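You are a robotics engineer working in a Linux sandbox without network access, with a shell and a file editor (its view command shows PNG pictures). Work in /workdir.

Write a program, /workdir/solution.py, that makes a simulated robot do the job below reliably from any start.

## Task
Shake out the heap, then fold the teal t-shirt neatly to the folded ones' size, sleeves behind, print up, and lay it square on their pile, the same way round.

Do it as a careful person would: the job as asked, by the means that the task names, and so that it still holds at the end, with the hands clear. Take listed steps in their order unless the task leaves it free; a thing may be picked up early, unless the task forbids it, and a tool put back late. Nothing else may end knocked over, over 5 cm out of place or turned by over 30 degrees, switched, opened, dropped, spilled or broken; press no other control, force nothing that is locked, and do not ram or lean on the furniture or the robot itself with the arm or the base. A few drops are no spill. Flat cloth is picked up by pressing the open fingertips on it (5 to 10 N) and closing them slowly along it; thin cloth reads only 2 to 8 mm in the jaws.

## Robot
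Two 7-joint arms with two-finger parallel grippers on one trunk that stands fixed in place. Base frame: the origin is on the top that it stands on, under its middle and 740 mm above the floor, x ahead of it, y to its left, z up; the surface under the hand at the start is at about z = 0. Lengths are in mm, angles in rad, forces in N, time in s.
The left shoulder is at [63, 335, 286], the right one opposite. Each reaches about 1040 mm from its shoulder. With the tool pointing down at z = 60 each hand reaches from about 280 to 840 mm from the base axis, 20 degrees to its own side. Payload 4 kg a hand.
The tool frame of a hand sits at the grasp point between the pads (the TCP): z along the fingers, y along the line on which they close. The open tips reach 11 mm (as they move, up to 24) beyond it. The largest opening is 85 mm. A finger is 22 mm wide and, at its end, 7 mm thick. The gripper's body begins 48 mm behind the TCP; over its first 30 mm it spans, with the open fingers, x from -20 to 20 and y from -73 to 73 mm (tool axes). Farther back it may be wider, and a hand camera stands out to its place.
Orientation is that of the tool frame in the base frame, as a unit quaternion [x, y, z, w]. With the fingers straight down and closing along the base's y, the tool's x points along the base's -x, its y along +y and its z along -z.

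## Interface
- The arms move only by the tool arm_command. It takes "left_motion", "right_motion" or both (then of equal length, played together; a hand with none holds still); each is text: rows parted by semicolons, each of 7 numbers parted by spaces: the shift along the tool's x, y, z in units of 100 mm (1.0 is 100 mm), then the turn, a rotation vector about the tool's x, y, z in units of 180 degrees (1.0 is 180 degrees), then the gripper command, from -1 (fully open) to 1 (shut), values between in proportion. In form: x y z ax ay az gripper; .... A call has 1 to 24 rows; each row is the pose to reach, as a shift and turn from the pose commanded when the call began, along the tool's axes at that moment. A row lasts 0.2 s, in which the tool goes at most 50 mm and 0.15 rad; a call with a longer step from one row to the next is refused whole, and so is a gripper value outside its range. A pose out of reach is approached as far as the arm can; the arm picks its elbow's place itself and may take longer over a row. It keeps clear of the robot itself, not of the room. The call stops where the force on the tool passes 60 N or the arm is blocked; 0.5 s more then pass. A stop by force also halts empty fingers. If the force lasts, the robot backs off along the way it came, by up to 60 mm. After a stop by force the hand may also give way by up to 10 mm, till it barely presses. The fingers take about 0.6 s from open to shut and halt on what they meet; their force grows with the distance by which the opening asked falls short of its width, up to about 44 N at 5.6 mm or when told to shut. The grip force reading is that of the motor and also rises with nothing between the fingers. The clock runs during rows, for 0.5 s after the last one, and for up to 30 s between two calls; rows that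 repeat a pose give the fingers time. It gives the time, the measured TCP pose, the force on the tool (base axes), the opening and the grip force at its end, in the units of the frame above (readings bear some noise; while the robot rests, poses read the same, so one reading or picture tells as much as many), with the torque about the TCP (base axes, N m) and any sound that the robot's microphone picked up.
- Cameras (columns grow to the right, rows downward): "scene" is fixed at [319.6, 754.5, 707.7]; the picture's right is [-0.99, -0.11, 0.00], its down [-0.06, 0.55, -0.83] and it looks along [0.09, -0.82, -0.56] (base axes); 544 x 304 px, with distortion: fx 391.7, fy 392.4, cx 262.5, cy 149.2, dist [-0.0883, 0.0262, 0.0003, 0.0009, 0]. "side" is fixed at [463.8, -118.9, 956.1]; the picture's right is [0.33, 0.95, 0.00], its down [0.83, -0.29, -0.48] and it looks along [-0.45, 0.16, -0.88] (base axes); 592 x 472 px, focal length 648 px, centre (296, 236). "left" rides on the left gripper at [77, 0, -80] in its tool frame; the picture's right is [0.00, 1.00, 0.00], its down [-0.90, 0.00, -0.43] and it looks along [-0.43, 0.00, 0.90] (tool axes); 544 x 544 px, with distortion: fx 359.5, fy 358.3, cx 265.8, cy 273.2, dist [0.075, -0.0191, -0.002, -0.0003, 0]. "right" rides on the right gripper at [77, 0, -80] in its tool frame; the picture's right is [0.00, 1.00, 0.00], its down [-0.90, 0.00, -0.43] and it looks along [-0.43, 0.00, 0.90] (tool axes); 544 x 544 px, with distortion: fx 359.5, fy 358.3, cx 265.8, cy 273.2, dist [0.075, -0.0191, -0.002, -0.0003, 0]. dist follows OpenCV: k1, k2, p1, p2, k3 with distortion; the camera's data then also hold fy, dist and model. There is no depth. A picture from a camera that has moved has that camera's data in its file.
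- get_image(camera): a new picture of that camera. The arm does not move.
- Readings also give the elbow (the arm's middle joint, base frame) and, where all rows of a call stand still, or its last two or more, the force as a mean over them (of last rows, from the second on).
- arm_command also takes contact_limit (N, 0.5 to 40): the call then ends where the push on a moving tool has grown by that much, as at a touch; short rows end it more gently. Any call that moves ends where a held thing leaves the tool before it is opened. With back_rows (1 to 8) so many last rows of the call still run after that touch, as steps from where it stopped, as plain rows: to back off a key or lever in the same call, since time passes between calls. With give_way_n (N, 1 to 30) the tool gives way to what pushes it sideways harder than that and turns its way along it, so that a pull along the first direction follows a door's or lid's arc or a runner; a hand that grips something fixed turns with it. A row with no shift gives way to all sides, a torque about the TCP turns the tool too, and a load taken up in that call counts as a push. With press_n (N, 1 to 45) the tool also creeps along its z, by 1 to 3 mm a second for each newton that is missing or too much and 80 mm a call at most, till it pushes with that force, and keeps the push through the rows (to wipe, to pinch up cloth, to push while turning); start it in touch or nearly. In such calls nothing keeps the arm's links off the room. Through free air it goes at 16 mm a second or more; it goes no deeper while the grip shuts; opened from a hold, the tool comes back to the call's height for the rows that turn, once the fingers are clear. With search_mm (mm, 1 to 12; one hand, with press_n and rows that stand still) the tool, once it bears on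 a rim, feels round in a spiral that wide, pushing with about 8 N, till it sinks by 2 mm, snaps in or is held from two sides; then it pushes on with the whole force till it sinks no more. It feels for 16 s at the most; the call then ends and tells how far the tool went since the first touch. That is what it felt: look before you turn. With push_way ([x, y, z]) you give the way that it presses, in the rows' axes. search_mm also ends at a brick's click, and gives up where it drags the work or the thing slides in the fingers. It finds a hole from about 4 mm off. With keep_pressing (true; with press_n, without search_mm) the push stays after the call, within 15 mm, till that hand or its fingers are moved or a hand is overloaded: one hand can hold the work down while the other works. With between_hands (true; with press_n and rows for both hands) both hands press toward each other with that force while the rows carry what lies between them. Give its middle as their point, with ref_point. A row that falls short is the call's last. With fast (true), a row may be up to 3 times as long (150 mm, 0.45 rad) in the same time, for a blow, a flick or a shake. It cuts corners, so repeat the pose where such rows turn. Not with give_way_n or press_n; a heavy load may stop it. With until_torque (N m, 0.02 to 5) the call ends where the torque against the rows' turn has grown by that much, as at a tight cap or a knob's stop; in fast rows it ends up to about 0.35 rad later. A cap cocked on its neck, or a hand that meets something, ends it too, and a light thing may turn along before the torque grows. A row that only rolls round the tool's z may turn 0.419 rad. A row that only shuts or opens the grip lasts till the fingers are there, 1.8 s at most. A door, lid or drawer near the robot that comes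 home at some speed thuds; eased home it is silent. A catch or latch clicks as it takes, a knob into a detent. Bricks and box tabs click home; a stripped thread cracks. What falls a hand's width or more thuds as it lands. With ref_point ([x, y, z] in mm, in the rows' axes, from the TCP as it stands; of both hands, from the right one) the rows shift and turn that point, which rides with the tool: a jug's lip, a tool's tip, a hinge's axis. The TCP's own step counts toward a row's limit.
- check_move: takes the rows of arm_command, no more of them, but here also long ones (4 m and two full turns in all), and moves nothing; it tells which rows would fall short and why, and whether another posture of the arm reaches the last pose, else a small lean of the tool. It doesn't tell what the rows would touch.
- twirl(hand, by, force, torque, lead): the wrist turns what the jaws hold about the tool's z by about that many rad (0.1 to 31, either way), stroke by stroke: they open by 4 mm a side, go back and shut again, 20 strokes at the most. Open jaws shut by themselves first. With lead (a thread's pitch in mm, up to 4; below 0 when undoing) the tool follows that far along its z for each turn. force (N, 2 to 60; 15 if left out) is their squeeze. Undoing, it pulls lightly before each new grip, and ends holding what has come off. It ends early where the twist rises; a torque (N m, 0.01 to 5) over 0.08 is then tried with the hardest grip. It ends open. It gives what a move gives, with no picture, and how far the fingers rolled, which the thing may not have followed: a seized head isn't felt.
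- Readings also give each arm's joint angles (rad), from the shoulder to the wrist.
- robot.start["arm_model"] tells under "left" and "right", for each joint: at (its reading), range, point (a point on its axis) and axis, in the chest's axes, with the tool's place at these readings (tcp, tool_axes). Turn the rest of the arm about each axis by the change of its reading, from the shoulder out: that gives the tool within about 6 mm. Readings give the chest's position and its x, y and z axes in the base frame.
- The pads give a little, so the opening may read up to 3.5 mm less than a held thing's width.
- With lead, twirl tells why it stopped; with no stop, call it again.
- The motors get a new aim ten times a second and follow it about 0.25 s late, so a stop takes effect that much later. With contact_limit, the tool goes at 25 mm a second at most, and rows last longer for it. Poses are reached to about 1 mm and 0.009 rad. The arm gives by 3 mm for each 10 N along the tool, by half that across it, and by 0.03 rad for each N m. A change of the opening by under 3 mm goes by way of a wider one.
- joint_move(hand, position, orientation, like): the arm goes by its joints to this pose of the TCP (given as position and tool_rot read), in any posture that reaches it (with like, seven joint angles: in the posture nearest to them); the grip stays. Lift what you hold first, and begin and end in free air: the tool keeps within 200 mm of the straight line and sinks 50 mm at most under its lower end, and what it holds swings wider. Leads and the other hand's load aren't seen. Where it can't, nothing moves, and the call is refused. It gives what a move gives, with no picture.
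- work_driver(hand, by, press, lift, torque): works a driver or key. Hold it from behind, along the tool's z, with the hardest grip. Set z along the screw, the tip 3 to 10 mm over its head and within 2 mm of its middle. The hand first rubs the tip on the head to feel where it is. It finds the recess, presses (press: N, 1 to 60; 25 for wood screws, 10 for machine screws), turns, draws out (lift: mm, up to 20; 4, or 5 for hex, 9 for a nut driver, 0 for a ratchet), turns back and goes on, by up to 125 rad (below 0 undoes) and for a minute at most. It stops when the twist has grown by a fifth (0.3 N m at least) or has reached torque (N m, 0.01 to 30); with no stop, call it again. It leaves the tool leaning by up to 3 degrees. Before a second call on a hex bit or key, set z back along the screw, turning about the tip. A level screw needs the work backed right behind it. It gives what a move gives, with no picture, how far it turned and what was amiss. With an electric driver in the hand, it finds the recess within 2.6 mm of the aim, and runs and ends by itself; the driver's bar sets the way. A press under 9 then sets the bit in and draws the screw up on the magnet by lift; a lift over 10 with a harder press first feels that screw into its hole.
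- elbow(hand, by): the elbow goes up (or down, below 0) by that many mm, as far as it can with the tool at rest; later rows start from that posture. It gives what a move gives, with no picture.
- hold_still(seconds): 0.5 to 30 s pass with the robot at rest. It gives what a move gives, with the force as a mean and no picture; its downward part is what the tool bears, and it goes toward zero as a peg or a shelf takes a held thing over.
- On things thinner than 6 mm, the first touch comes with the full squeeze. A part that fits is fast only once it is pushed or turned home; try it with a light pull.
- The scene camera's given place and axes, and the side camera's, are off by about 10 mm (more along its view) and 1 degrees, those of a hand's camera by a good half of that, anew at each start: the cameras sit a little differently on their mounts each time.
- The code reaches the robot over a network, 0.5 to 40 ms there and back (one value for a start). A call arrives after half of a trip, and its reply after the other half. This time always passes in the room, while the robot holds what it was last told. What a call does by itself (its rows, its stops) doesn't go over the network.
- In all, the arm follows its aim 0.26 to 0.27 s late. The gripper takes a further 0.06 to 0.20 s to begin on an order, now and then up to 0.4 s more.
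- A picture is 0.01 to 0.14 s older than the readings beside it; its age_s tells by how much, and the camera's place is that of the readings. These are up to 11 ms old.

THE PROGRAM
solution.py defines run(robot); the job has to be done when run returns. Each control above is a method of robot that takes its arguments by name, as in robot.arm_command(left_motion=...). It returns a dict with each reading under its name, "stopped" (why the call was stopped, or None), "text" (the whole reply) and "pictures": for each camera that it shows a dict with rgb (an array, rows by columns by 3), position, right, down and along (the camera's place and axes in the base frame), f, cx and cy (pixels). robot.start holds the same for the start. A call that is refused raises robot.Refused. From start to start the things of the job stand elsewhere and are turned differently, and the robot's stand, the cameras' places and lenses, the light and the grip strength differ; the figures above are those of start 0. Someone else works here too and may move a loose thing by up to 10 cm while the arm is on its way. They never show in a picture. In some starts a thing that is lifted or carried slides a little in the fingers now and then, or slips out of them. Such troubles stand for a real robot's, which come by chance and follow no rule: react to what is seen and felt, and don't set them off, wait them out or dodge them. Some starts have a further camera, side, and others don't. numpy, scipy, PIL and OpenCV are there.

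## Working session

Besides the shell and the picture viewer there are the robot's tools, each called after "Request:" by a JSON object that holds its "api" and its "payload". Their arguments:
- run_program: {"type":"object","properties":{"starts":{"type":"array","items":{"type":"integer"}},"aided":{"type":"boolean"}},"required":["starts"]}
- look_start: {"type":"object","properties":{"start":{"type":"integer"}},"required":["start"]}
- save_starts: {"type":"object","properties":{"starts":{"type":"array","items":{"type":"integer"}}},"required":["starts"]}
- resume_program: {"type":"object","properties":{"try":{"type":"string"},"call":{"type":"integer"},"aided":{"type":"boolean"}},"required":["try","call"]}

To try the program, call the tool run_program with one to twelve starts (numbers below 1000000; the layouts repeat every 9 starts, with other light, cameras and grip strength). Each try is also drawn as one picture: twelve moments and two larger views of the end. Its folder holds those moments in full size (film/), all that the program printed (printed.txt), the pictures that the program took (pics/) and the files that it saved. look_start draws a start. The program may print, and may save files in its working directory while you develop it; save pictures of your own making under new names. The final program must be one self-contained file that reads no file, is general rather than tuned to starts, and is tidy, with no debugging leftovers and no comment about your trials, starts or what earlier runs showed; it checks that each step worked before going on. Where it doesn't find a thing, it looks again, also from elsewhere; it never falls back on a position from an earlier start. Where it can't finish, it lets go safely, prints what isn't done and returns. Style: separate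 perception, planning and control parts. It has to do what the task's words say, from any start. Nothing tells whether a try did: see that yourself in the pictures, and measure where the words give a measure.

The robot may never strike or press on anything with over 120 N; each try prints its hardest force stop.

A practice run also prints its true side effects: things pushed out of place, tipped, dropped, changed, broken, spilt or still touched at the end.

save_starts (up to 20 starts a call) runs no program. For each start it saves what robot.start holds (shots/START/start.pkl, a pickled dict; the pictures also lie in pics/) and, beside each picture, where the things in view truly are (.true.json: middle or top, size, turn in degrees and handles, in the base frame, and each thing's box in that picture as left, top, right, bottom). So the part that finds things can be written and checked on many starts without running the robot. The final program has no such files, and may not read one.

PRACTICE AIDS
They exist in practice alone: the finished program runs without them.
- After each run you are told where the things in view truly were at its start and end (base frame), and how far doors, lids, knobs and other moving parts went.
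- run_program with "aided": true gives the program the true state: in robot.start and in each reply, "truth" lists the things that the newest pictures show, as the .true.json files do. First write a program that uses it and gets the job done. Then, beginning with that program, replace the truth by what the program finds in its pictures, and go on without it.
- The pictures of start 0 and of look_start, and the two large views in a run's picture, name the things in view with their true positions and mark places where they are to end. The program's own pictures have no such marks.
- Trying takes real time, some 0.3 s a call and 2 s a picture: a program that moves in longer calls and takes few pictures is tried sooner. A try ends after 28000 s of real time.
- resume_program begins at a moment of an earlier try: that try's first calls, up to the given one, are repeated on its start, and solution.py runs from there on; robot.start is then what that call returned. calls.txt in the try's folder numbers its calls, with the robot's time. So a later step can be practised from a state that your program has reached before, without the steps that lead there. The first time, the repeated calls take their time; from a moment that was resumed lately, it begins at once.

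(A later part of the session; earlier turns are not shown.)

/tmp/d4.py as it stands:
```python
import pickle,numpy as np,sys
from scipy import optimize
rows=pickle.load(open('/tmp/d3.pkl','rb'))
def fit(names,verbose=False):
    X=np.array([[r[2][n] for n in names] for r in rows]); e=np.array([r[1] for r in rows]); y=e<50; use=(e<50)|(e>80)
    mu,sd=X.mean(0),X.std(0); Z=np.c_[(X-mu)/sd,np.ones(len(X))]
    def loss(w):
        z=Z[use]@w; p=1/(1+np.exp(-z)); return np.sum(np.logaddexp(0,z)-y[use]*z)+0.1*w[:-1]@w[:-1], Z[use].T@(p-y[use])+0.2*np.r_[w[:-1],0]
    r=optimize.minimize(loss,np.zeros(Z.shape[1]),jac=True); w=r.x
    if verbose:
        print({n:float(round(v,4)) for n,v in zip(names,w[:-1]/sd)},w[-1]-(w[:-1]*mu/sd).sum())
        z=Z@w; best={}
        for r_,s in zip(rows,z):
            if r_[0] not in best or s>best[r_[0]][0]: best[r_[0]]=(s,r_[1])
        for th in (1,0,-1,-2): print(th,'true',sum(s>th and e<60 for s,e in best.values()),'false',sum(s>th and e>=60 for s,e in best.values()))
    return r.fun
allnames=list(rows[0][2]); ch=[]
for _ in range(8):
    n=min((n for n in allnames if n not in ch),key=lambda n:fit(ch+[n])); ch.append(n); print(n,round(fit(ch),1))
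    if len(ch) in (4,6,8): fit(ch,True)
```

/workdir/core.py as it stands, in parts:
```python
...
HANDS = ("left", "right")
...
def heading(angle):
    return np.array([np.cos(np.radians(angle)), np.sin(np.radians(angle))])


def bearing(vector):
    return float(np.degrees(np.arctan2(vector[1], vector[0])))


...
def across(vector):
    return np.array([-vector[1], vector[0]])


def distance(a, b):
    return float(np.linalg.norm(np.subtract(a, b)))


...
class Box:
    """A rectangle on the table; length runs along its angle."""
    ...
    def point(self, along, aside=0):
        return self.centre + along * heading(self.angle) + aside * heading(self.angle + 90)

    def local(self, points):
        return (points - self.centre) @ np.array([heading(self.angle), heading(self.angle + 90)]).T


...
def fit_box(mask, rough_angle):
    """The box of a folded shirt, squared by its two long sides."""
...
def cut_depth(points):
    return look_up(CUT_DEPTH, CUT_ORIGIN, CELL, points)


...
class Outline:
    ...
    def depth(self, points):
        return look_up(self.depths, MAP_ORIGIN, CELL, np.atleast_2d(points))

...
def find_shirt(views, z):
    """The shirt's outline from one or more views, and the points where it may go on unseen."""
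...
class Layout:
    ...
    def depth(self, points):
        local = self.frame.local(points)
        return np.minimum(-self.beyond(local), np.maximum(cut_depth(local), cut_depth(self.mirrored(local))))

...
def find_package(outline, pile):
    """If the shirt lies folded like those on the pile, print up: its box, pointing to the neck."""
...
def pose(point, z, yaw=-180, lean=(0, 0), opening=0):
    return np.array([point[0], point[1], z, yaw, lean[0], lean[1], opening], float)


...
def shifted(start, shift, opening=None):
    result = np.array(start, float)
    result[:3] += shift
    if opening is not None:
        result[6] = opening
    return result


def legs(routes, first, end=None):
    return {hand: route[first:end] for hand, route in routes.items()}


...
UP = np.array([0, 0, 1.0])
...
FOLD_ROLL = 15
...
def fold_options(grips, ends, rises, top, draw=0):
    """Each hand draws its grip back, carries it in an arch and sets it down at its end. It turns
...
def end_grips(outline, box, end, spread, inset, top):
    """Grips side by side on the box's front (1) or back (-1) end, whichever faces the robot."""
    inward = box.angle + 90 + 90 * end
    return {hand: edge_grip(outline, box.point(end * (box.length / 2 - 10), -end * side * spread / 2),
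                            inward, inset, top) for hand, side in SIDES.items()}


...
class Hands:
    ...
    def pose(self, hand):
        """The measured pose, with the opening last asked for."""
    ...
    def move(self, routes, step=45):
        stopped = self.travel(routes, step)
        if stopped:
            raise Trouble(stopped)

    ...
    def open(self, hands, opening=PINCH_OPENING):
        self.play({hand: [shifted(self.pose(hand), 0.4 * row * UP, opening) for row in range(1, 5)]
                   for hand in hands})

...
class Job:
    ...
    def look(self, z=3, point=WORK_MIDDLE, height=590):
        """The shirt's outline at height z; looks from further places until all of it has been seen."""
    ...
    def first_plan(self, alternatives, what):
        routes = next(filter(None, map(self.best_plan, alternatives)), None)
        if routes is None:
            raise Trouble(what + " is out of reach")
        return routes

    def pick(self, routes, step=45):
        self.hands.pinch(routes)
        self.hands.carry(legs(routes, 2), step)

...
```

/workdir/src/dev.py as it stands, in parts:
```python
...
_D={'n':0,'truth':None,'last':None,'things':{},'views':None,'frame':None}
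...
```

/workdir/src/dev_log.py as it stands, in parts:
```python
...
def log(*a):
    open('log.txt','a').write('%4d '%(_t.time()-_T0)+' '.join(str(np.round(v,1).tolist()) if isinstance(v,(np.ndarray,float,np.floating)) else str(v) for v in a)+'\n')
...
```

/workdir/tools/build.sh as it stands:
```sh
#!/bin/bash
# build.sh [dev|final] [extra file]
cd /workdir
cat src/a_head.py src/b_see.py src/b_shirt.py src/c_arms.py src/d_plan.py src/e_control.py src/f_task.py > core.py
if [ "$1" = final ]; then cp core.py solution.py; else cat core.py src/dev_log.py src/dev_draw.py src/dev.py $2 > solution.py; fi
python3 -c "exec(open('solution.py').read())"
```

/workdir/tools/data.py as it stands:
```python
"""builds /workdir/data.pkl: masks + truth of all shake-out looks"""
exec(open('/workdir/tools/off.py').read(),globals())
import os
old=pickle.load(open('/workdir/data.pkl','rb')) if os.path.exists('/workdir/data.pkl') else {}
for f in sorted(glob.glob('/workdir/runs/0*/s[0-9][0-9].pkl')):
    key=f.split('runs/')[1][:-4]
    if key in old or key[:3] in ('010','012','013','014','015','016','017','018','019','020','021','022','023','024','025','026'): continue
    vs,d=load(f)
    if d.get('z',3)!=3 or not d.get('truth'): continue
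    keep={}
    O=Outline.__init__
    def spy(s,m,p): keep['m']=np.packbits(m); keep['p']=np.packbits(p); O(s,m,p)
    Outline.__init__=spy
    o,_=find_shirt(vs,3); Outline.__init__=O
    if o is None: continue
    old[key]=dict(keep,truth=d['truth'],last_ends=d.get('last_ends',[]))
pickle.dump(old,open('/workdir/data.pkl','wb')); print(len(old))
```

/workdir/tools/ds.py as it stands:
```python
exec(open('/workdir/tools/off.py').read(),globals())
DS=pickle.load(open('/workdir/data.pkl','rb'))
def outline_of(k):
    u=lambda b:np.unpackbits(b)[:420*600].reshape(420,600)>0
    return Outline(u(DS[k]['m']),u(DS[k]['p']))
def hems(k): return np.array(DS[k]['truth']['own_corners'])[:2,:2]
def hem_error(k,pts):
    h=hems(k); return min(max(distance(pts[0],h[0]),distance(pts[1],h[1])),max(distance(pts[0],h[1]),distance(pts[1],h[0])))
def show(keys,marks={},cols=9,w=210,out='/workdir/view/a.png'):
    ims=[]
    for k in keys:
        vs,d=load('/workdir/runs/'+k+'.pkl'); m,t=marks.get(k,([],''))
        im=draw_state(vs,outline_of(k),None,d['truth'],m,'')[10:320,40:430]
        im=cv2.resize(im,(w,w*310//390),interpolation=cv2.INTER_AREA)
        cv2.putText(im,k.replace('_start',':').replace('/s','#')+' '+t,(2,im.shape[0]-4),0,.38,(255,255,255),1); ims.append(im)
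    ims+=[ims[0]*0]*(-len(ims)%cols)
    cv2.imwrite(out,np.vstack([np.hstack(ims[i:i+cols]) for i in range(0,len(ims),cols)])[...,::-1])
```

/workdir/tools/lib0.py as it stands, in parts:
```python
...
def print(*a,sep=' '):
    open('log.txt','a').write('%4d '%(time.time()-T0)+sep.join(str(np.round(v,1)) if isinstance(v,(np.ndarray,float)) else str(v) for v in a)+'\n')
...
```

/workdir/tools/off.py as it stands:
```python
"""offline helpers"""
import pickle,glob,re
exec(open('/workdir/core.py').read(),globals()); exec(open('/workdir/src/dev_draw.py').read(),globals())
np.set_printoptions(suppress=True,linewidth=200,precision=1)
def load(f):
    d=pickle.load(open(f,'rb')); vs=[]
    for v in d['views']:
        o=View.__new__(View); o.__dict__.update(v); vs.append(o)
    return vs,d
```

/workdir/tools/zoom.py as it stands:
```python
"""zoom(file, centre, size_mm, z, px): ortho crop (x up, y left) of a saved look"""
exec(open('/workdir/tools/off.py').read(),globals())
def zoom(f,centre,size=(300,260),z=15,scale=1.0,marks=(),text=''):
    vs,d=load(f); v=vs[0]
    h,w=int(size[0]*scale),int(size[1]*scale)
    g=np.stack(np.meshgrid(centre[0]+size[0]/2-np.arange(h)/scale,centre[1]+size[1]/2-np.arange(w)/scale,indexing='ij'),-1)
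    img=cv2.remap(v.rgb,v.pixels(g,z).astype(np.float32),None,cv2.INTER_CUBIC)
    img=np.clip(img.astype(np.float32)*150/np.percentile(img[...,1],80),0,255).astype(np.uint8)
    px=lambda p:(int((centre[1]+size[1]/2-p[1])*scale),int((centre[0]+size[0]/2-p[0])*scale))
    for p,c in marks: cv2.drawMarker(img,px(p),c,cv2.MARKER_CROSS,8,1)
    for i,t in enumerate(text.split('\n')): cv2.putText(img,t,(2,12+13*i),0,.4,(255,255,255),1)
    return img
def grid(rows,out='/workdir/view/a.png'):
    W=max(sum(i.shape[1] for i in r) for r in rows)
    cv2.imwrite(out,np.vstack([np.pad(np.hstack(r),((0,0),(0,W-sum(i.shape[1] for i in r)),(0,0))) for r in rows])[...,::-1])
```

```bash
cd /workdir && cat > /tmp/d5.py <<'E'
exec(open('/workdir/tools/ds.py').read())
rows=pickle.load(open('/tmp/d3.pkl','rb')); best={}
for k,e,f,a,b in rows:
    cost=0.7*f['ssum']+7*(f['run']-105)+f['low']+f['flo']-0.25*(f['wide']-450)
    if k not in best or cost<best[k][0]: best[k]=(cost,e,a,b)
for th in (60,80,100,120): print(th,sum(v[0]<th and v[1]<60 for v in best.values()),sum(v[0]<th and v[1]>=60 for v in best.values()))
av={r[0] for r in rows if r[1]<60}
ks=sorted([k for k,v in best.items() if (v[0]<125 and v[1]>=60) or (k in av and (v[0]>60 or v[1]>=60))],key=lambda k:best[k][0])
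mk=lambda p,c:(p,c)
show(ks,{k:([(p,(0,255,0) if best[k][1]<60 else (255,0,255)) for p in best[k][2:]],'%.0f'%best[k][0]) for k in ks})
E
python3 /tmp/d5.py
```

```text
60 69 1
80 74 3
100 77 7
120 80 11
```

View /workdir/view/a.png

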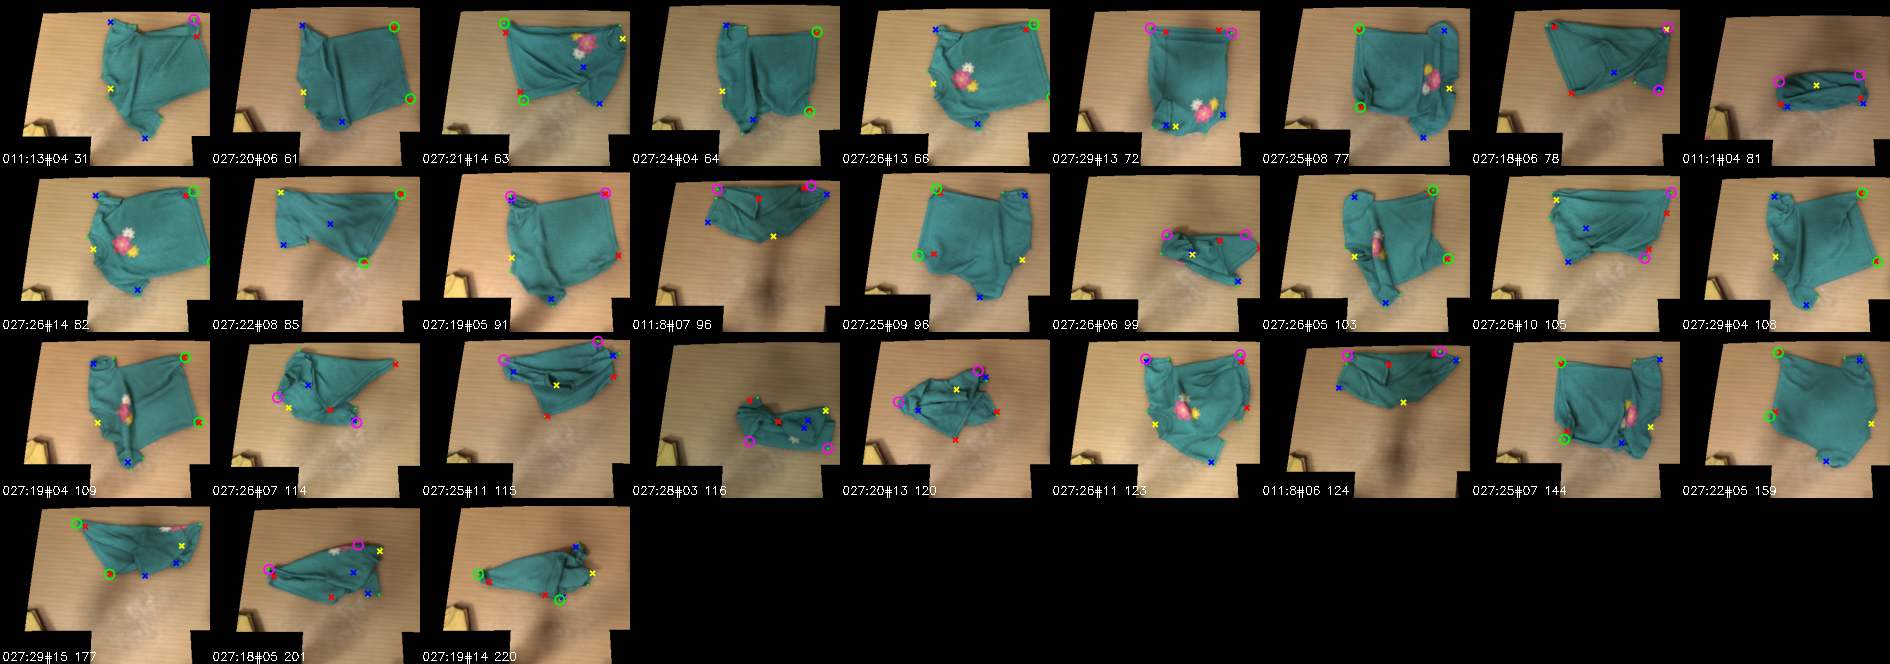

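```bash
cd /workdir && cat > /tmp/d6.py <<'E'
exec(open('/workdir/tools/ds.py').read())
def feats(o,a,b):
    w=distance(a.point,b.point); mid=(a.point+b.point)/2
    n=bearing(across(b.point-a.point))
    if (o.centre-mid)@heading(n)<0: return None
    fr=Box(mid,n,0,w); al,as_=fr.local(o.points).T
    edge=np.abs(o.depth(np.linspace(a.point,b.point,21)[2:-2]))
    steps=np.arange(20,151,10)[:,None]
    sides=[min(np.abs(o.depth(c.point+steps*heading(n+t))).mean()+0.15*abs(t) for t in range(-24,25,6)) for c in (a,b)]
    sides2=min(sum(np.abs(o.depth(c.point+steps*heading(n+t))).mean() for c in (a,b)) for t in range(-18,19,6))
    fl=fr.local(o.flower) if o.flower is not None else None
    return dict(emax=edge.max(),edge=edge.mean(),sides=sum(sides),sides2=sides2,low=np.abs(as_[al<120]).max()-w/2,flo=0 if fl is None else max(abs(fl[1])-50,0)+max(150-fl[0],0),
        cover=100*o.cover,wide=np.ptp(as_),w=abs(w-315),behind=-al.min(),amax=max(a.angle,b.angle),amin=min(a.angle,b.angle),out=100*np.mean(cut_depth(fr.local(o.points))<-25),ext=al.max(),over=max(al.max()-450,0),
        _fl=fl,_fa=o.flower_area)
rows=[]
for k in DS:
    o=outline_of(k)
    for a,b in itertools.permutations(o.corners,2):
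        if 220<distance(a.point,b.point)<360:
            f=feats(o,a,b)
            if f and f['emax']<60: rows.append((k,hem_error(k,[a.point,b.point]),f,a.point,b.point))
pickle.dump(rows,open('/tmp/d6.pkl','wb'))
pickle.dump([(k,e*(0.7 if e<70 else 1),{n:v for n,v in f.items() if n[0]!='_'}) for k,e,f,a,b in rows],open('/tmp/d3.pkl','wb')); print(len(rows),len({r[0] for r in rows if r[1]<70}))
E
python3 /tmp/d6.py; python3 /tmp/d4.py
```

```text
944 93
emax 185.2
low 108.6
wide 99.7
edge 91.6
{'emax': -0.2944, 'low': -0.0531, 'wide': 0.015, 'edge': 0.2657} -2.2910878668939576
1 true 74 false 0
0 true 80 false 3
-1 true 83 false 10
-2 true 85 false 24
sides2 85.6
flo 79.3
{'emax': -0.2906, 'low': -0.0261, 'wide': 0.0141, 'edge': 0.2842, 'sides2': -0.07, 'flo': -0.035} -0.9334827347760379
1 true 78 false 1
0 true 80 false 3
-1 true 82 false 11
-2 true 87 false 16
sides 78.4
over 77.5
{'emax': -0.3017, 'low': -0.0153, 'wide': 0.0117, 'edge': 0.3037, 'sides2': -0.0592, 'flo': -0.037, 'sides': -0.0426, 'over': -0.6173} 0.12879893898390282
1 true 79 false 1
0 true 81 false 2
-1 true 84 false 10
-2 true 87 false 17
```

```bash
cd /workdir && cat > /tmp/d7.py <<'E'
exec(open('/workdir/tools/ds.py').read())
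rows=pickle.load(open('/tmp/d6.pkl','rb')); best={}
for k,e,f,a,b in rows:
    cost=8*(f['emax']-f['edge'])+2*f['sides2']+f['low']+f['flo']-0.3*f['wide']-0.5*f['cover']
    if k not in best or cost<best[k][0]: best[k]=(cost,e,a,b,f)
for th in (-60,-40,-20,0,20): print(th,sum(v[0]<th and v[1]<70 for v in best.values()),sum(v[0]<th and v[1]>=70 for v in best.values()))
# face
out=[]
for k,(c,e,a,b,f) in best.items():
    if c<0 and e<70:
        h=hems(k); up=distance(a,h[0])<distance(a,h[1])
        out.append((up,int(f['_fa']),None if f['_fl'] is None else f['_fl'].round().tolist(),int(f['ext']),k))
for o in sorted(out,key=lambda o:(o[0],o[1],o[3])): print(*o)
E
python3 /tmp/d7.py
```

```text
-60 76 0
-40 78 1
-20 79 1
0 81 4
20 82 9
False 0 None 297 027_start20/s16
False 0 None 303 011_start1/s03
False 0 None 313 011_start0/s03
False 0 None 326 011_start9/s03
False 0 None 354 027_start27/s04
False 0 None 364 027_start21/s04
False 0 None 364 027_start24/s04
False 0 None 375 027_start23/s12
False 0 None 376 027_start22/s10
False 0 None 376 027_start23/s08
False 0 None 385 027_start24/s07
False 0 None 390 027_start24/s06
False 0 None 394 011_start13/s04
False 0 None 396 011_start13/s06
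False 0 None 396 027_start28/s06
False 0 None 397 011_start12/s07
False 0 None 397 027_start20/s06
False 0 None 397 027_start25/s09
False 0 None 400 011_start0/s07
False 0 None 400 027_start21/s15
False 0 None 402 027_start19/s05
False 0 None 403 027_start25/s04
False 0 None 406 027_start22/s11
False 0 None 411 027_start22/s08
False 0 None 415 011_start12/s05
False 0 None 418 027_start25/s06
False 0 None 419 027_start25/s05
False 0 None 423 027_start24/s11
False 0 None 424 027_start22/s13
False 0 None 424 027_start24/s10
False 0 None 425 027_start18/s06
False 0 None 425 027_start19/s07
False 0 None 425 027_start23/s14
False 0 None 425 027_start27/s05
False 0 None 426 027_start21/s05
False 0 None 429 027_start22/s12
False 0 None 431 027_start18/s08
False 0 None 431 027_start20/s07
False 0 None 432 027_start24/s08
False 0 None 432 027_start24/s09
False 0 None 433 027_start18/s09
False 0 None 433 027_start28/s07
False 0 None 435 027_start28/s12
False 0 None 436 027_start29/s05
False 140 None 291 027_start26/s12
False 624 [308.0, 9.0] 322 011_start9/s06
False 676 [300.0, 0.0] 345 011_start7/s03
False 796 [280.0, 16.0] 299 011_start7/s07
False 880 [177.0, 41.0] 261 027_start23/s04
False 892 [251.0, 12.0] 280 027_start20/s05
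False 992 [264.0, 7.0] 317 011_start4/s06
False 1052 [245.0, -18.0] 281 011_start5/s03
False 1056 [286.0, 3.0] 302 011_start7/s05
False 1064 [266.0, -16.0] 314 027_start25/s03
False 1088 [187.0, -1.0] 229 027_start22/s03
True 0 None 272 027_start19/s06
True 0 None 293 027_start23/s09
True 0 None 302 011_start13/s05
True 0 None 324 011_start12/s06
True 0 None 327 011_start13/s07
True 0 None 329 027_start25/s14
True 0 None 338 027_start23/s13
True 2880 [275.0, -49.0] 366 027_start25/s08
True 3040 [269.0, 0.0] 386 011_start0/s05
True 3040 [297.0, -7.0] 411 011_start0/s06
True 3180 [307.0, 65.0] 394 027_start29/s13
True 3288 [302.0, -3.0] 428 027_start18/s07
True 3340 [274.0, 3.0] 391 011_start5/s04
True 3344 [303.0, -7.0] 426 027_start24/s05
True 3376 [297.0, 1.0] 421 011_start9/s05
True 3388 [298.0, 0.0] 422 011_start9/s04
True 3452 [310.0, -3.0] 425 027_start26/s13
True 3520 [307.0, -13.0] 424 027_start26/s14
True 3528 [283.0, 31.0] 420 027_start28/s11
True 3608 [276.0, -11.0] 393 011_start7/s06
True 3608 [280.0, 1.0] 416 027_start21/s14
True 3616 [286.0, -3.0] 402 011_start7/s04
True 3628 [270.0, 6.0] 396 011_start4/s07
True 3644 [270.0, -2.0] 391 011_start9/s07
True 3664 [306.0, -14.0] 434 027_start22/s09
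True 3752 [285.0, -13.0] 406 011_start0/s04
```

```bash
cd /workdir && cat > /tmp/d8.py <<'E'
exec(open('/workdir/tools/zoom.py').read())
names='24/s11 24/s10 20/s07 18/s07 21/s15 23/s14 29/s13 28/s07 24/s08 29/s05 22/s09 28/s12 18/s09 24/s05 19/s07 25/s05 27/s05 21/s05 22/s11 24/s09'.split()
ims=[]
for nm in names:
    r='/workdir/runs/027_start'+nm[:2]; n=int(nm[4:])
    blk=[b for b in open(r+'/log.txt').read().split('LOOK ')[1:] if int(b.split()[0])==n-1][0]
    p=[l for l in blk.split('\n') if ' pinch ' in l]
    if not p: continue
    P=[np.array(eval(x)) for x in re.findall(r"\[[^\]]*\]",p[0])]; w=re.findall(r"\], ([\d.]+),",p[0])
    vs,d=load(r+'/s%02d.pkl'%(n-1)); o,_=find_shirt(vs,3)
    keeps=(o.centre-P[1][:2])@across(P[0][:2]-P[1][:2])>0
    vs,d=load(r+'/s%02d.pkl'%n)
    op=[l for l in blk.split('\n') if ' open ' in l]
    O=[np.array(eval(x)) for x in re.findall(r"\[[^\]]*\]",op[0])]
    ims.append(zoom(r+'/s%02d.pkl'%n,(430,120),(500,520),3,0.6,[(q,(255,255,255)) for q in O]+[(q,(255,0,0)) for q in d['truth']['own_corners'][:2]]+[(q,(0,0,255)) for q in d['truth']['own_corners'][2:]],
      '%s %s w%s\nyaw %d %d ins %d %d'%(nm,'keep' if keeps else 'FLIP','/'.join(w),O[0][3],O[1][3],*o.depth(np.array(P)[:,:2]))))
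grid([ims[i:i+6] for i in range(0,len(ims),6)])
E
python3 /tmp/d8.py
```

```text
(no output)
```

View /workdir/view/a.png

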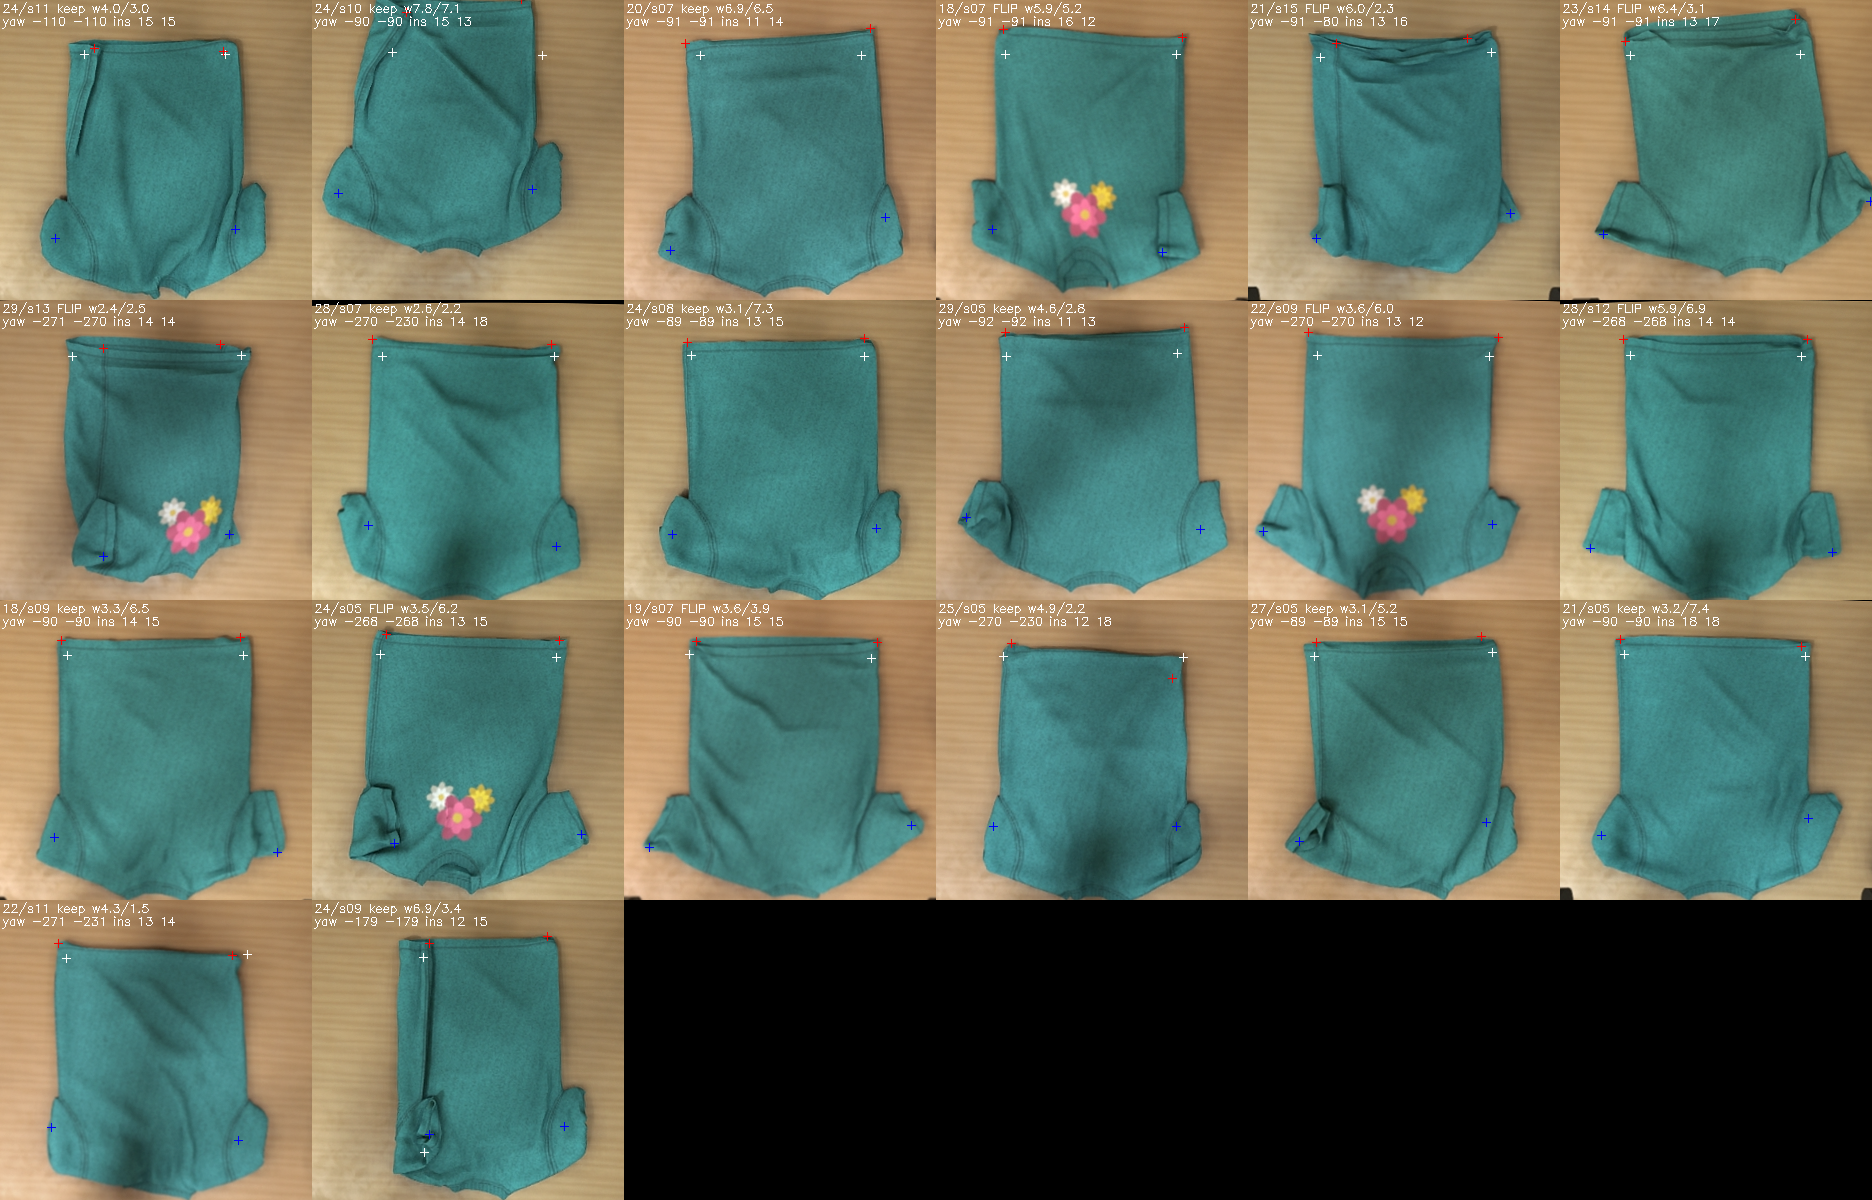

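```bash
cd /workdir
for s in 27 29 21 19 28; do grep "LOOK" runs/027_start$s/log.txt | cut -c6-30 | tr '\n' ';'; echo; grep get_image runs/027_start$s/calls.txt | awk '{printf "%s:%s ",$1,$2}'; echo; done; grep -B3 -A3 "other arm" runs/027_start24/log.txt | cut -c1-300
```

```text
LOOK 1 t30 cov 0.20 m 0.5;LOOK 2 t58 cov 0.40 m 0.7;LOOK 3 t98 cov 0.54 m 0.8;LOOK 4 t143 cov 0.75 m 0.;LOOK 5 t184 cov 0.88 m 0.;LOOK 6 t211 cov 0.69 m 0.;LOOK 7 t235 cov 0.47 m 0.;LOOK 8 t282 cov 0.22 m 0.;LOOK 9 t321 cov 0.24 m 0.;
4:17.2 6:19.6 8:22.5 10:24.4 12:26.3 14:28.6 16:30.4 26:57.7 41:98.3 56:137.1 72:184.4 81:211.4 89:234.8 98:272.4 100:276.1 111:320.7 
LOOK 1 t30 cov 0.20 m 0.5;LOOK 2 t58 cov 0.37 m 0.6;LOOK 3 t103 cov 0.51 m 0.;LOOK 4 t148 cov 0.81 m 0.;LOOK 5 t182 cov 0.96 m 0.;LOOK 6 t210 cov 0.70 m 0.;LOOK 7 t234 cov 0.49 m 0.;LOOK 8 t271 cov 0.23 m 0.;LOOK 9 t274 cov 0.24 m 0.;LOOK 10 t303 cov 0.30 m 0;LOOK 11 t343 cov 0.54 m 0;LOOK 12 t388 cov 0.56 m 0;LOOK 13 t425 cov 0.72 m 0;LOOK 14 t466 cov 0.43 m 0;LOOK 15 t506 cov 0.43 m 0;
4:17.5 6:20.4 8:23.2 10:25.0 12:26.1 14:28.2 16:30.3 26:57.7 41:103.3 56:147.8 70:181.8 78:210.3 86:234.4 95:263.9 97:266.5 101:274.2 111:303.4 126:343.1 141:388.3 156:424.8 171:465.5 185:506.2 
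LOOK 1 t33 cov 0.20 m 0.5;LOOK 2 t62 cov 0.33 m 0.5;LOOK 3 t102 cov 0.55 m 0.;LOOK 4 t140 cov 0.76 m 0.;LOOK 5 t182 cov 0.94 m 0.;LOOK 6 t209 cov 0.69 m 0.;LOOK 7 t233 cov 0.49 m 0.;LOOK 8 t271 cov 0.24 m 0.;LOOK 9 t314 cov 0.23 m 0.;LOOK 10 t333 cov 0.24 m 0;LOOK 11 t346 cov 0.29 m 0;LOOK 12 t366 cov 0.29 m 0;LOOK 13 t393 cov 0.36 m 0;LOOK 14 t436 cov 0.71 m 0;LOOK 15 t475 cov 0.77 m 0;LOOK 16 t520 cov 0.46 m 0;
4:19.4 6:21.4 8:24.3 10:26.4 12:27.6 14:30.7 16:33.2 26:62.2 41:102.3 56:139.8 71:182.3 80:209.0 88:233.1 97:262.6 99:265.1 110:313.6 118:333.1 121:337.7 124:345.2 126:346.4 133:361.5 135:363.8 137:365.7 147:392.9 162:435.6 176:474.7 191:519.5 
LOOK 1 t37 cov 0.20 m 0.5;LOOK 2 t70 cov 0.37 m 0.7;LOOK 3 t110 cov 0.51 m 0.;LOOK 4 t152 cov 0.76 m 0.;LOOK 5 t200 cov 0.85 m 0.;LOOK 6 t246 cov 0.62 m 0.;LOOK 7 t285 cov 0.93 m 0.;LOOK 8 t312 cov 0.68 m 0.;LOOK 9 t337 cov 0.48 m 0.;LOOK 10 t367 cov 0.24 m 0;LOOK 11 t372 cov 0.24 m 0;LOOK 12 t401 cov 0.27 m 0;LOOK 13 t415 cov 0.27 m 0;LOOK 14 t449 cov 0.33 m 0;LOOK 15 t480 cov 0.27 m 0;LOOK 16 t520 cov 0.41 m 0;
4:16.5 6:18.8 8:21.4 10:23.9 12:25.4 15:35.1 17:37.3 27:70.3 42:110.2 57:152.3 72:193.7 88:246.4 103:284.9 112:312.5 120:337.2 129:364.6 131:367.4 134:371.5 144:401.2 151:414.6 161:444.7 173:480.3 188:520.4 
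LOOK 1 t39 cov 0.20 m 0.5;LOOK 2 t67 cov 0.41 m 0.7;LOOK 3 t95 cov 0.33 m 0.6;LOOK 4 t135 cov 0.43 m 0.;LOOK 5 t178 cov 0.57 m 0.;LOOK 6 t219 cov 0.83 m 0.;LOOK 7 t258 cov 0.93 m 0.;LOOK 8 t285 cov 0.68 m 0.;LOOK 9 t311 cov 0.46 m 0.;LOOK 10 t318 cov 0.47 m 0;LOOK 11 t359 cov 0.72 m 0;LOOK 12 t407 cov 0.94 m 0;LOOK 13 t432 cov 0.70 m 0;LOOK 14 t458 cov 0.49 m 0;LOOK 15 t490 cov 0.23 m 0;LOOK 16 t526 cov 0.25 m 0;
4:18.0 6:20.9 8:24.0 10:27.0 12:28.3 15:36.7 17:38.8 27:67.4 38:95.2 52:135.4 67:178.0 82:219.3 96:252.3 106:284.7 114:311.2 117:318.0 132:359.0 147:401.2 157:432.3 165:458.2 174:486.9 176:489.6 186:525.7 
2247   box [495.8, 118.1] 181.8 233.7 318.3
2247 FLAT [612.6, 120.8] 181.3 318.3
2362  pinch 8s ('l', [259, 301, 28, -179, 10, 1], 6.9, 6.5) ('r', [586, 268, 28, -178, -18, -1], 3.4, 6.5)
2416   play [] the left hand fell short | left hand out of reach, approached as far as the arm can: row 6 (row 6: the arm would meet the other arm; short by 12.0 mm and 0.035 rad)
2416 TROUBLE the left hand fell short
2416   open ('l', [260, 192, 100, -179, 5, -19], 3.3) ('r', [585, 195, 65, -179, -7, -21], 3.4)
2432   play [] the left hand fell short | left hand out of reach, approached as far as the arm can: row 2 (row 2: the arm would meet the other arm; short by 37.0 mm and 0.0 rad)
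2439 LOOK 9 t334 cov 0.78 m 0.94 fl 0 v 1 top 41.0
2439    profile [114, 115, 117, 120, 120, 120, 119, 122, 122, 123, 122, 124, 127, 129, 132, 132] [148, 148, 149, 149, 150, 150, 149, 149, 150, 185, 187, 190, 190, 189, 187, 166]
2439   box [499.3, 102.5] 180.3 234.0 270.0
```

```bash
cd /workdir && cat > exp/half1.py <<'E'
def half(job,inset,spread,draws,exit_mode):
    H=job.hands
    _D['frame']=None
    o=job.look(6); strip=fit_box(o.mask,180)
    grips=end_grips(o,strip,1,spread,inset,6)
    spots={h:strip.local(g.point) for h,g in grips.items()}
    log('spots',*[v-[strip.length/2,0] for v in spots.values()])
    ends={h:strip.point(strip.length-al-2*job.pile.length-FOLD_ROLL,a) for h,(al,a) in spots.items()}
    routes=job.first_plan(([fold_options(grips,ends,dict.fromkeys(HANDS,110),16,d)] for d in draws),'x')
    end=2+np.count_nonzero(routes['left'][2:,6]==0)
    job.pick(legs(routes,0,end))
    H.open(routes,24)
    f=np.r_[heading(strip.angle+180),0]
    H.move({h:[shifted(H.pose(h),45*f-4*UP),shifted(H.pose(h),60*f+40*UP,30)] for h in HANDS},12)
    o=job.look(20); find_package(o,job.pile); return o
def exp(job,robot,var):
    half(job,13,124,(70,40,10),0)
E
python3 tools/res.py exp/half1.py 027_start27:89 027_start29:86 027_start21:88 027_start19:120 027_start28:165; grep -n "check_move" -r exp old tools --include=*.py | head -5
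```

```text
[(234.8, '0'), (234.4, '0'), (233.1, '0'), (337.2, '0'), (458.2, '0')]
tools/lib0.py:54:        return s.r.check_move(**{h+'_motion':s.rows(h,[(p,R,s.g[h])])})
```

Request:
{"api": "resume_program", "payload": {"try": "027_start27", "call": 89, "aided": true}}

```text
start 27: the program ran to its end; ended at 261 s after 8 calls; force stops 0; side effects: none; picture: runs/028_start27/film.png
truly, at the start (base frame, mm): teal t-shirt middle [204.0, 22.0, 32.0], its own corners (two of the hem, then the upper outer ends) [[200.0, 101.0, 1.0], [209.0, 29.0, 1.0], [106.0, -27.0, 1.0], [281.0, 77.0, 1.0]], the middle of its top edge [182.0, -62.0, 5.0], 20% lying open; shirt basket middle [361.0, -305.0, 25.0], turned 178.0 degrees
truly, at the end (base frame, mm): teal t-shirt middle [519.0, 116.0, 16.0], its own corners (two of the hem, then the upper outer ends) [[601.0, 135.0, 7.0], [600.0, 91.0, 13.0], [472.0, 56.0, 9.0], [562.0, 106.0, 28.0]], the middle of its top edge [600.0, 103.0, 32.0], 25% lying open
```

```bash
cd /workdir; cat runs/028_start27/log.txt | cut -c1-220; cat > tools/z.py <<'E'
"""z.py RUN... : zoomed crops of all looks of these runs"""
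import sys
exec(open('/workdir/tools/zoom.py').read())
rows=[]
for p in sys.argv[1:]:
    for r in sorted(glob.glob('/workdir/runs/'+p+'*')):
        for f in sorted(glob.glob(r+'/s*.pkl')):
            vs,d=load(f); o,_=find_shirt(vs,d['z']); t=d['truth']
            c=o.centre if o.span<400 else (o.points[:,0].min()+110,o.centre[1])
            rows.append(zoom(f,c,(300,260),d['z'],1.2,[(q,(255,0,0)) for q in t['own_corners'][:2]]+[(q,(0,0,255)) for q in t['own_corners'][2:]] if t else [],f[14:-4]+(' top %d'%t['top_z'] if t else '')))
grid([rows[i:i+6] for i in range(0,len(rows),6)])
E
python3 tools/z.py 028
```

```text
1022 RESUME 234.8 0
1025 LOOK 1 t236 cov 0.47 m 0.85 fl 0 v 1 top 40.0
1025   box [410.0, 124.0] 180.1 422.3 171.6
1025 spots [-32.0, -62.0] [-5.0, 62.0]
1111  pinch 9s ('l', [232, 180, 29, -90, 0, -10], 6.0, 5.9) ('r', [207, 59, 29, -270, 0, -10], 1.6, 7.7)
1156   open ('l', [602, 187, 41, -90, 0, 0], 2.3) ('r', [629, 62, 42, -270, 0, 0], 1.6)
1185   play [] the left hand fell short | right hand out of reach, approached as far as the arm can: row 6 (row 6: joint 4 at its end (1 is at the shoulder); short by 11.0 mm and 0.0 rad)
1185 TROUBLE the left hand fell short
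1185 TROUBLE the left hand fell short
1185 END 261.3 {'name': 'teal t-shirt', 'centre': [395.0, 119.0, 9.0], 'corners': [[226.0, 200.0, 18.0], [191.0, 53.0, 13.0], [627.0, 49.0, 12.0], [621.0, 205.0, 3.0]], 'top_z': 40.0, 'own_corners': [[612.0, 142.0, 7.0],
```

View /workdir/view/a.png

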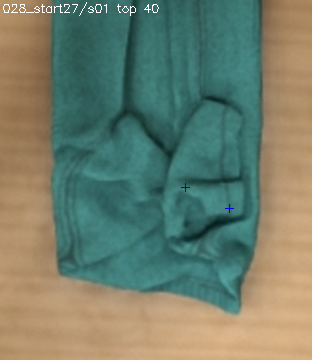

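```bash
cd /workdir; ls runs/028_start27/film runs/028_start27/pics; python3 - <<'E'
from PIL import Image
im=Image.open('/workdir/runs/028_start27/film.png'); print(im.size); im.crop((0,400,1280,1000)).save('/workdir/view/a.png')
E
```

```text
runs/028_start27/film:
00_0s.png
01_23s.png
02_35s.png
03_58s.png
04_78s.png
05_96s.png
06_108s.png
07_134s.png
08_169s.png
09_201s.png
10_230s.png
11_261s.png

runs/028_start27/pics:
117_left.json
117_left.png
119_left.json
119_left.png
(1280, 1000)
```

View /workdir/view/a.png

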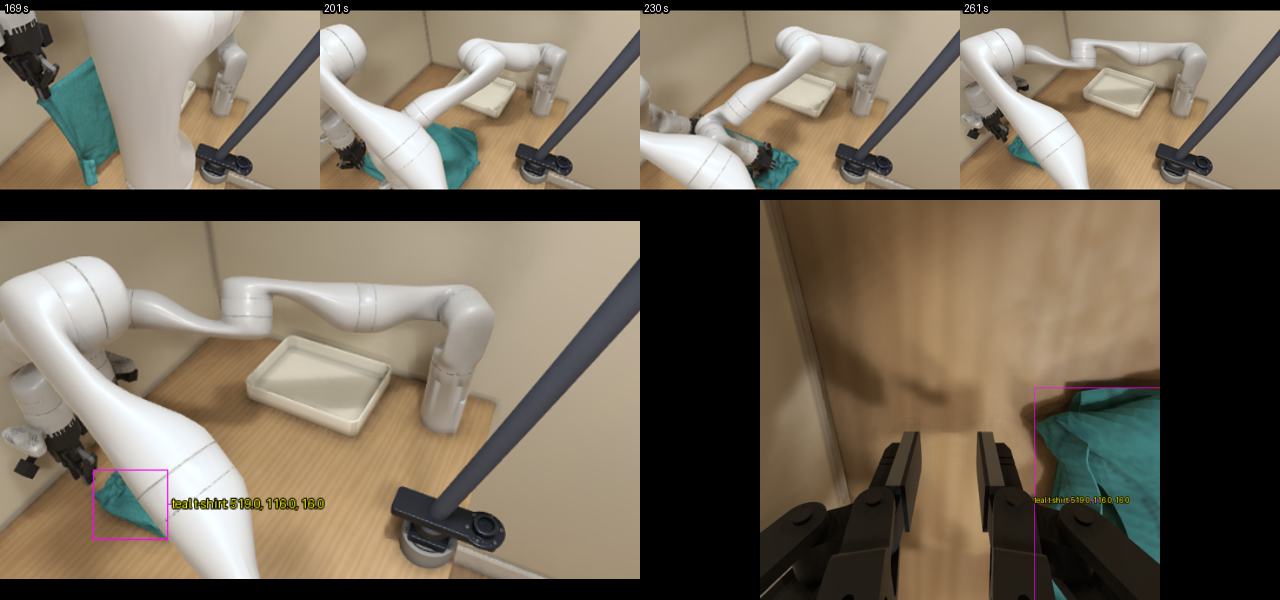

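```bash
cd /workdir && grep -B6 -A3 "blocked" runs/027_*/log.txt | cut -c12-330 | head -30; echo; grep -h "ELBOW\|posture" runs/027_*/log.txt | grep -v "posture left" | cut -c1-130 | head -60; python3 - <<'E'
import pickle,numpy as np
s=pickle.load(open('/workdir/shots/0/start.pkl','rb'))
print(np.round(s['arm_model']['right']['range'],2).tolist())
E
```

```text
art20/log.txt-2632 LOOK 12 t363 cov 0.18 m 0.41 fl 1176 v 1 top 141.0
art20/log.txt-2710  pinch 4s ('l', [410, 33, 29, -84, 0, 0], 3.1, 5.9)
art20/log.txt-2825   open ('l', [431, 413, 35, -180, 0, 0], 3.0)
art20/log.txt-2846 LOOK 13 t391 cov 0.38 m 0.69 fl 0 v 1 top 54.0
art20/log.txt-2976  pinch 9s ('l', [452, 399, 30, -257, 0, 0], 8.3, 6.7) ('r', [536, 119, 29, -256, 0, 0], 6.6, 8.0)
art20/log.txt-3127   stretch 294 -> 382 [4.2, 2.2]
art20/log.txt:3255   play [] stopped in row 6 (right hand): the arm was blocked (upper arm on something outside); the commanded pose is now the measured one | the right upper arm leant on something, up to 23 N | stops so far: 1 | stopped in row 6 (right hand): the arm was blocked (upper arm on something outside); the 
art20/log.txt-3255   ELBOW [104.9, -389.9, 699.5] [225.0, -69.5, 480.9, -273.0, -0.8, -7.8, 0.0]
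art20/log.txt:3255 TROUBLE stopped in row 6 (right hand): the arm was blocked (upper arm on something outside); the commanded pose is now the measured one
art20/log.txt-3255   open ('l', [225, 311, 482, -273, 0, -8], 4.5) ('r', [225, -70, 481, -273, -1, -8], 2.2)
art20/log.txt-3351   play [] None | the right upper arm leant on something, up to 15 N | stops so far: 1
art20/log.txt-3351   ELBOW [104.9, -389.9, 699.5] [225.5, -70.4, 481.6, -273.0, -0.9, -7.7, 30.0]

  16   posture right [211.6, -328.0, 680.7] [171.9, -253.1, 684.5]  
 984   posture right [187.0, -286.1, 683.8] [171.6, -254.1, 683.6]  
1514   posture right [191.4, -290.5, 681.9] [171.5, -254.0, 683.1]  
2135   posture right [199.1, -306.0, 680.4] [170.6, -250.9, 683.8]  
2410   posture right [147.0, -179.4, 670.0] [169.6, -249.0, 682.0]  
2575   posture right [181.1, -271.5, 685.5] [171.4, -250.5, 682.5]  
2958   ELBOW [217.0, -337.5, 676.5] [440.9, -159.7, 240.5, -180.0, 0.0, 0.2, 30.0]
2961   posture right [217.0, -337.5, 676.5] [171.8, -252.4, 682.3]  
  15   posture right [219.8, -336.0, 674.5] [172.0, -252.4, 686.4]  
  41   posture right [172.7, -252.2, 685.3] [172.7, -252.2, 685.3]  
 923   posture right [146.0, -144.8, 655.0] [172.3, -249.7, 683.3]  
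1170   ELBOW [223.2, -351.2, 674.1] [436.2, -158.4, 234.6, -180.2, -0.2, -0.2, 30.0]
1174   posture right [223.2, -351.2, 674.1] [173.3, -250.6, 682.7]  
1522   posture right [204.8, -318.0, 679.8] [174.3, -252.4, 684.7]  
1908   posture right [139.2, -132.8, 651.4] [172.1, -247.8, 684.1]  
2181   posture right [146.9, -174.4, 667.3] [168.0, -254.2, 683.9]  
2341   posture right [184.4, -283.7, 686.1] [171.8, -250.5, 683.7]  
2699   posture right [197.6, -313.6, 680.7] [170.0, -250.3, 685.2]  
4221   posture right [144.1, -152.5, 658.1] [170.6, -250.2, 683.6]  
  16   posture right [214.0, -327.3, 677.4] [171.3, -254.4, 684.2]  
 639   posture right [141.5, -138.6, 651.0] [169.8, -252.5, 682.3]  
 957   ELBOW [226.7, -354.3, 673.8] [438.8, -159.0, 239.8, -180.1, -0.2, 0.3, 30.0]
 960   posture right [226.7, -354.3, 673.8] [172.2, -251.9, 684.4]  
1227   posture right [146.9, -139.5, 651.8] [169.5, -250.0, 685.5]  
1641   posture right [149.1, -177.2, 664.5] [168.6, -249.7, 685.7]  
2080   posture right [145.0, -134.7, 649.1] [170.6, -251.1, 686.0]  
2488   posture right [200.9, -315.6, 680.9] [169.2, -252.0, 685.1]  
3255   ELBOW [104.9, -389.9, 699.5] [225.0, -69.5, 480.9, -273.0, -0.8, -7.8, 0.0]
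3351   ELBOW [104.9, -389.9, 699.5] [225.5, -70.4, 481.6, -273.0, -0.9, -7.7, 30.0]
3364   posture right [104.9, -389.9, 699.5] [172.2, -251.6, 686.1]  
4297   posture right [147.8, -147.1, 653.9] [172.8, -249.9, 685.0]  
  19   posture right [229.7, -294.3, 665.0] [172.4, -250.7, 682.5]  
 674   posture right [139.9, -146.4, 654.3] [171.3, -247.0, 683.2]  
 914   ELBOW [222.5, -348.3, 674.8] [436.1, -157.8, 234.4, -180.2, -0.3, 0.0, 30.0]
 917   posture right [222.5, -348.3, 674.8] [174.5, -251.2, 684.2]  
1247   posture right [149.2, -179.6, 663.9] [173.2, -245.9, 683.9]  
1465   posture right [184.8, -296.2, 683.5] [174.4, -250.7, 680.9]  
1917   posture right [200.0, -311.0, 682.3] [173.6, -250.5, 685.7]  
3251   posture right [190.0, -297.1, 683.5] [171.9, -250.4, 684.9]  
4119   posture right [139.4, -120.9, 642.7] [169.1, -251.4, 686.1]  
  15   posture right [209.0, -337.5, 679.9] [170.7, -252.0, 683.0]  
 700   posture right [142.7, -146.4, 654.9] [168.1, -248.0, 682.5]  
1009   posture right [195.0, -303.6, 683.7] [173.7, -250.8, 684.2]  
1325   posture right [150.9, -178.1, 668.0] [169.5, -246.8, 683.9]  
1629   posture right [231.7, -286.9, 665.6] [172.6, -253.2, 686.2]  
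2206   posture right [190.7, -300.3, 685.8] [170.4, -251.6, 684.7]  
2491   ELBOW [224.2, -351.0, 672.9] [438.8, -155.3, 240.9, -180.1, 0.2, 0.1, 30.0]
2494   posture right [224.2, -351.0, 672.9] [172.0, -250.3, 685.9]  
3595   posture right [144.8, -167.1, 662.3] [171.4, -251.2, 686.7]  
  16   posture right [132.4, -307.6, 700.1] [171.1, -253.1, 681.1]  
 647   posture right [143.2, -146.0, 654.8] [170.4, -252.3, 683.0]  
1035   posture right [143.6, -142.7, 654.2] [171.2, -248.4, 686.8]  
1340   posture right [143.6, -143.4, 655.8] [171.2, -248.2, 683.0]  
1584   ELBOW [163.6, -356.1, 694.4] [360.4, -134.2, 477.0, -89.0, 0.1, 0.4, 0.0]
1595   ELBOW [165.2, -359.7, 694.6] [360.1, -130.9, 476.8, -89.0, 0.2, 0.5, 0.0]
1639   ELBOW [161.5, -355.9, 691.1] [359.3, -131.3, 476.8, -89.0, 0.1, 0.4, 0.0]
1674   ELBOW [164.5, -355.2, 690.0] [360.1, -131.9, 478.8, -89.0, 0.1, 0.4, 30.0]
1677   posture right [164.5, -355.2, 690.0] [171.6, -249.0, 680.8]  
1935   posture right [144.4, -142.5, 653.0] [174.2, -248.9, 686.2]  
2233   ELBOW [224.8, -356.5, 670.5] [440.2, -160.6, 239.3, -179.7, -0.1, -0.1, 30.0]
[[-3.05, 3.05], [-2.2, 2.2], [-3.05, 3.05], [0.03, 2.53], [-3.05, 3.05], [-2.04, 2.04], [-3.05, 3.05]]
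```

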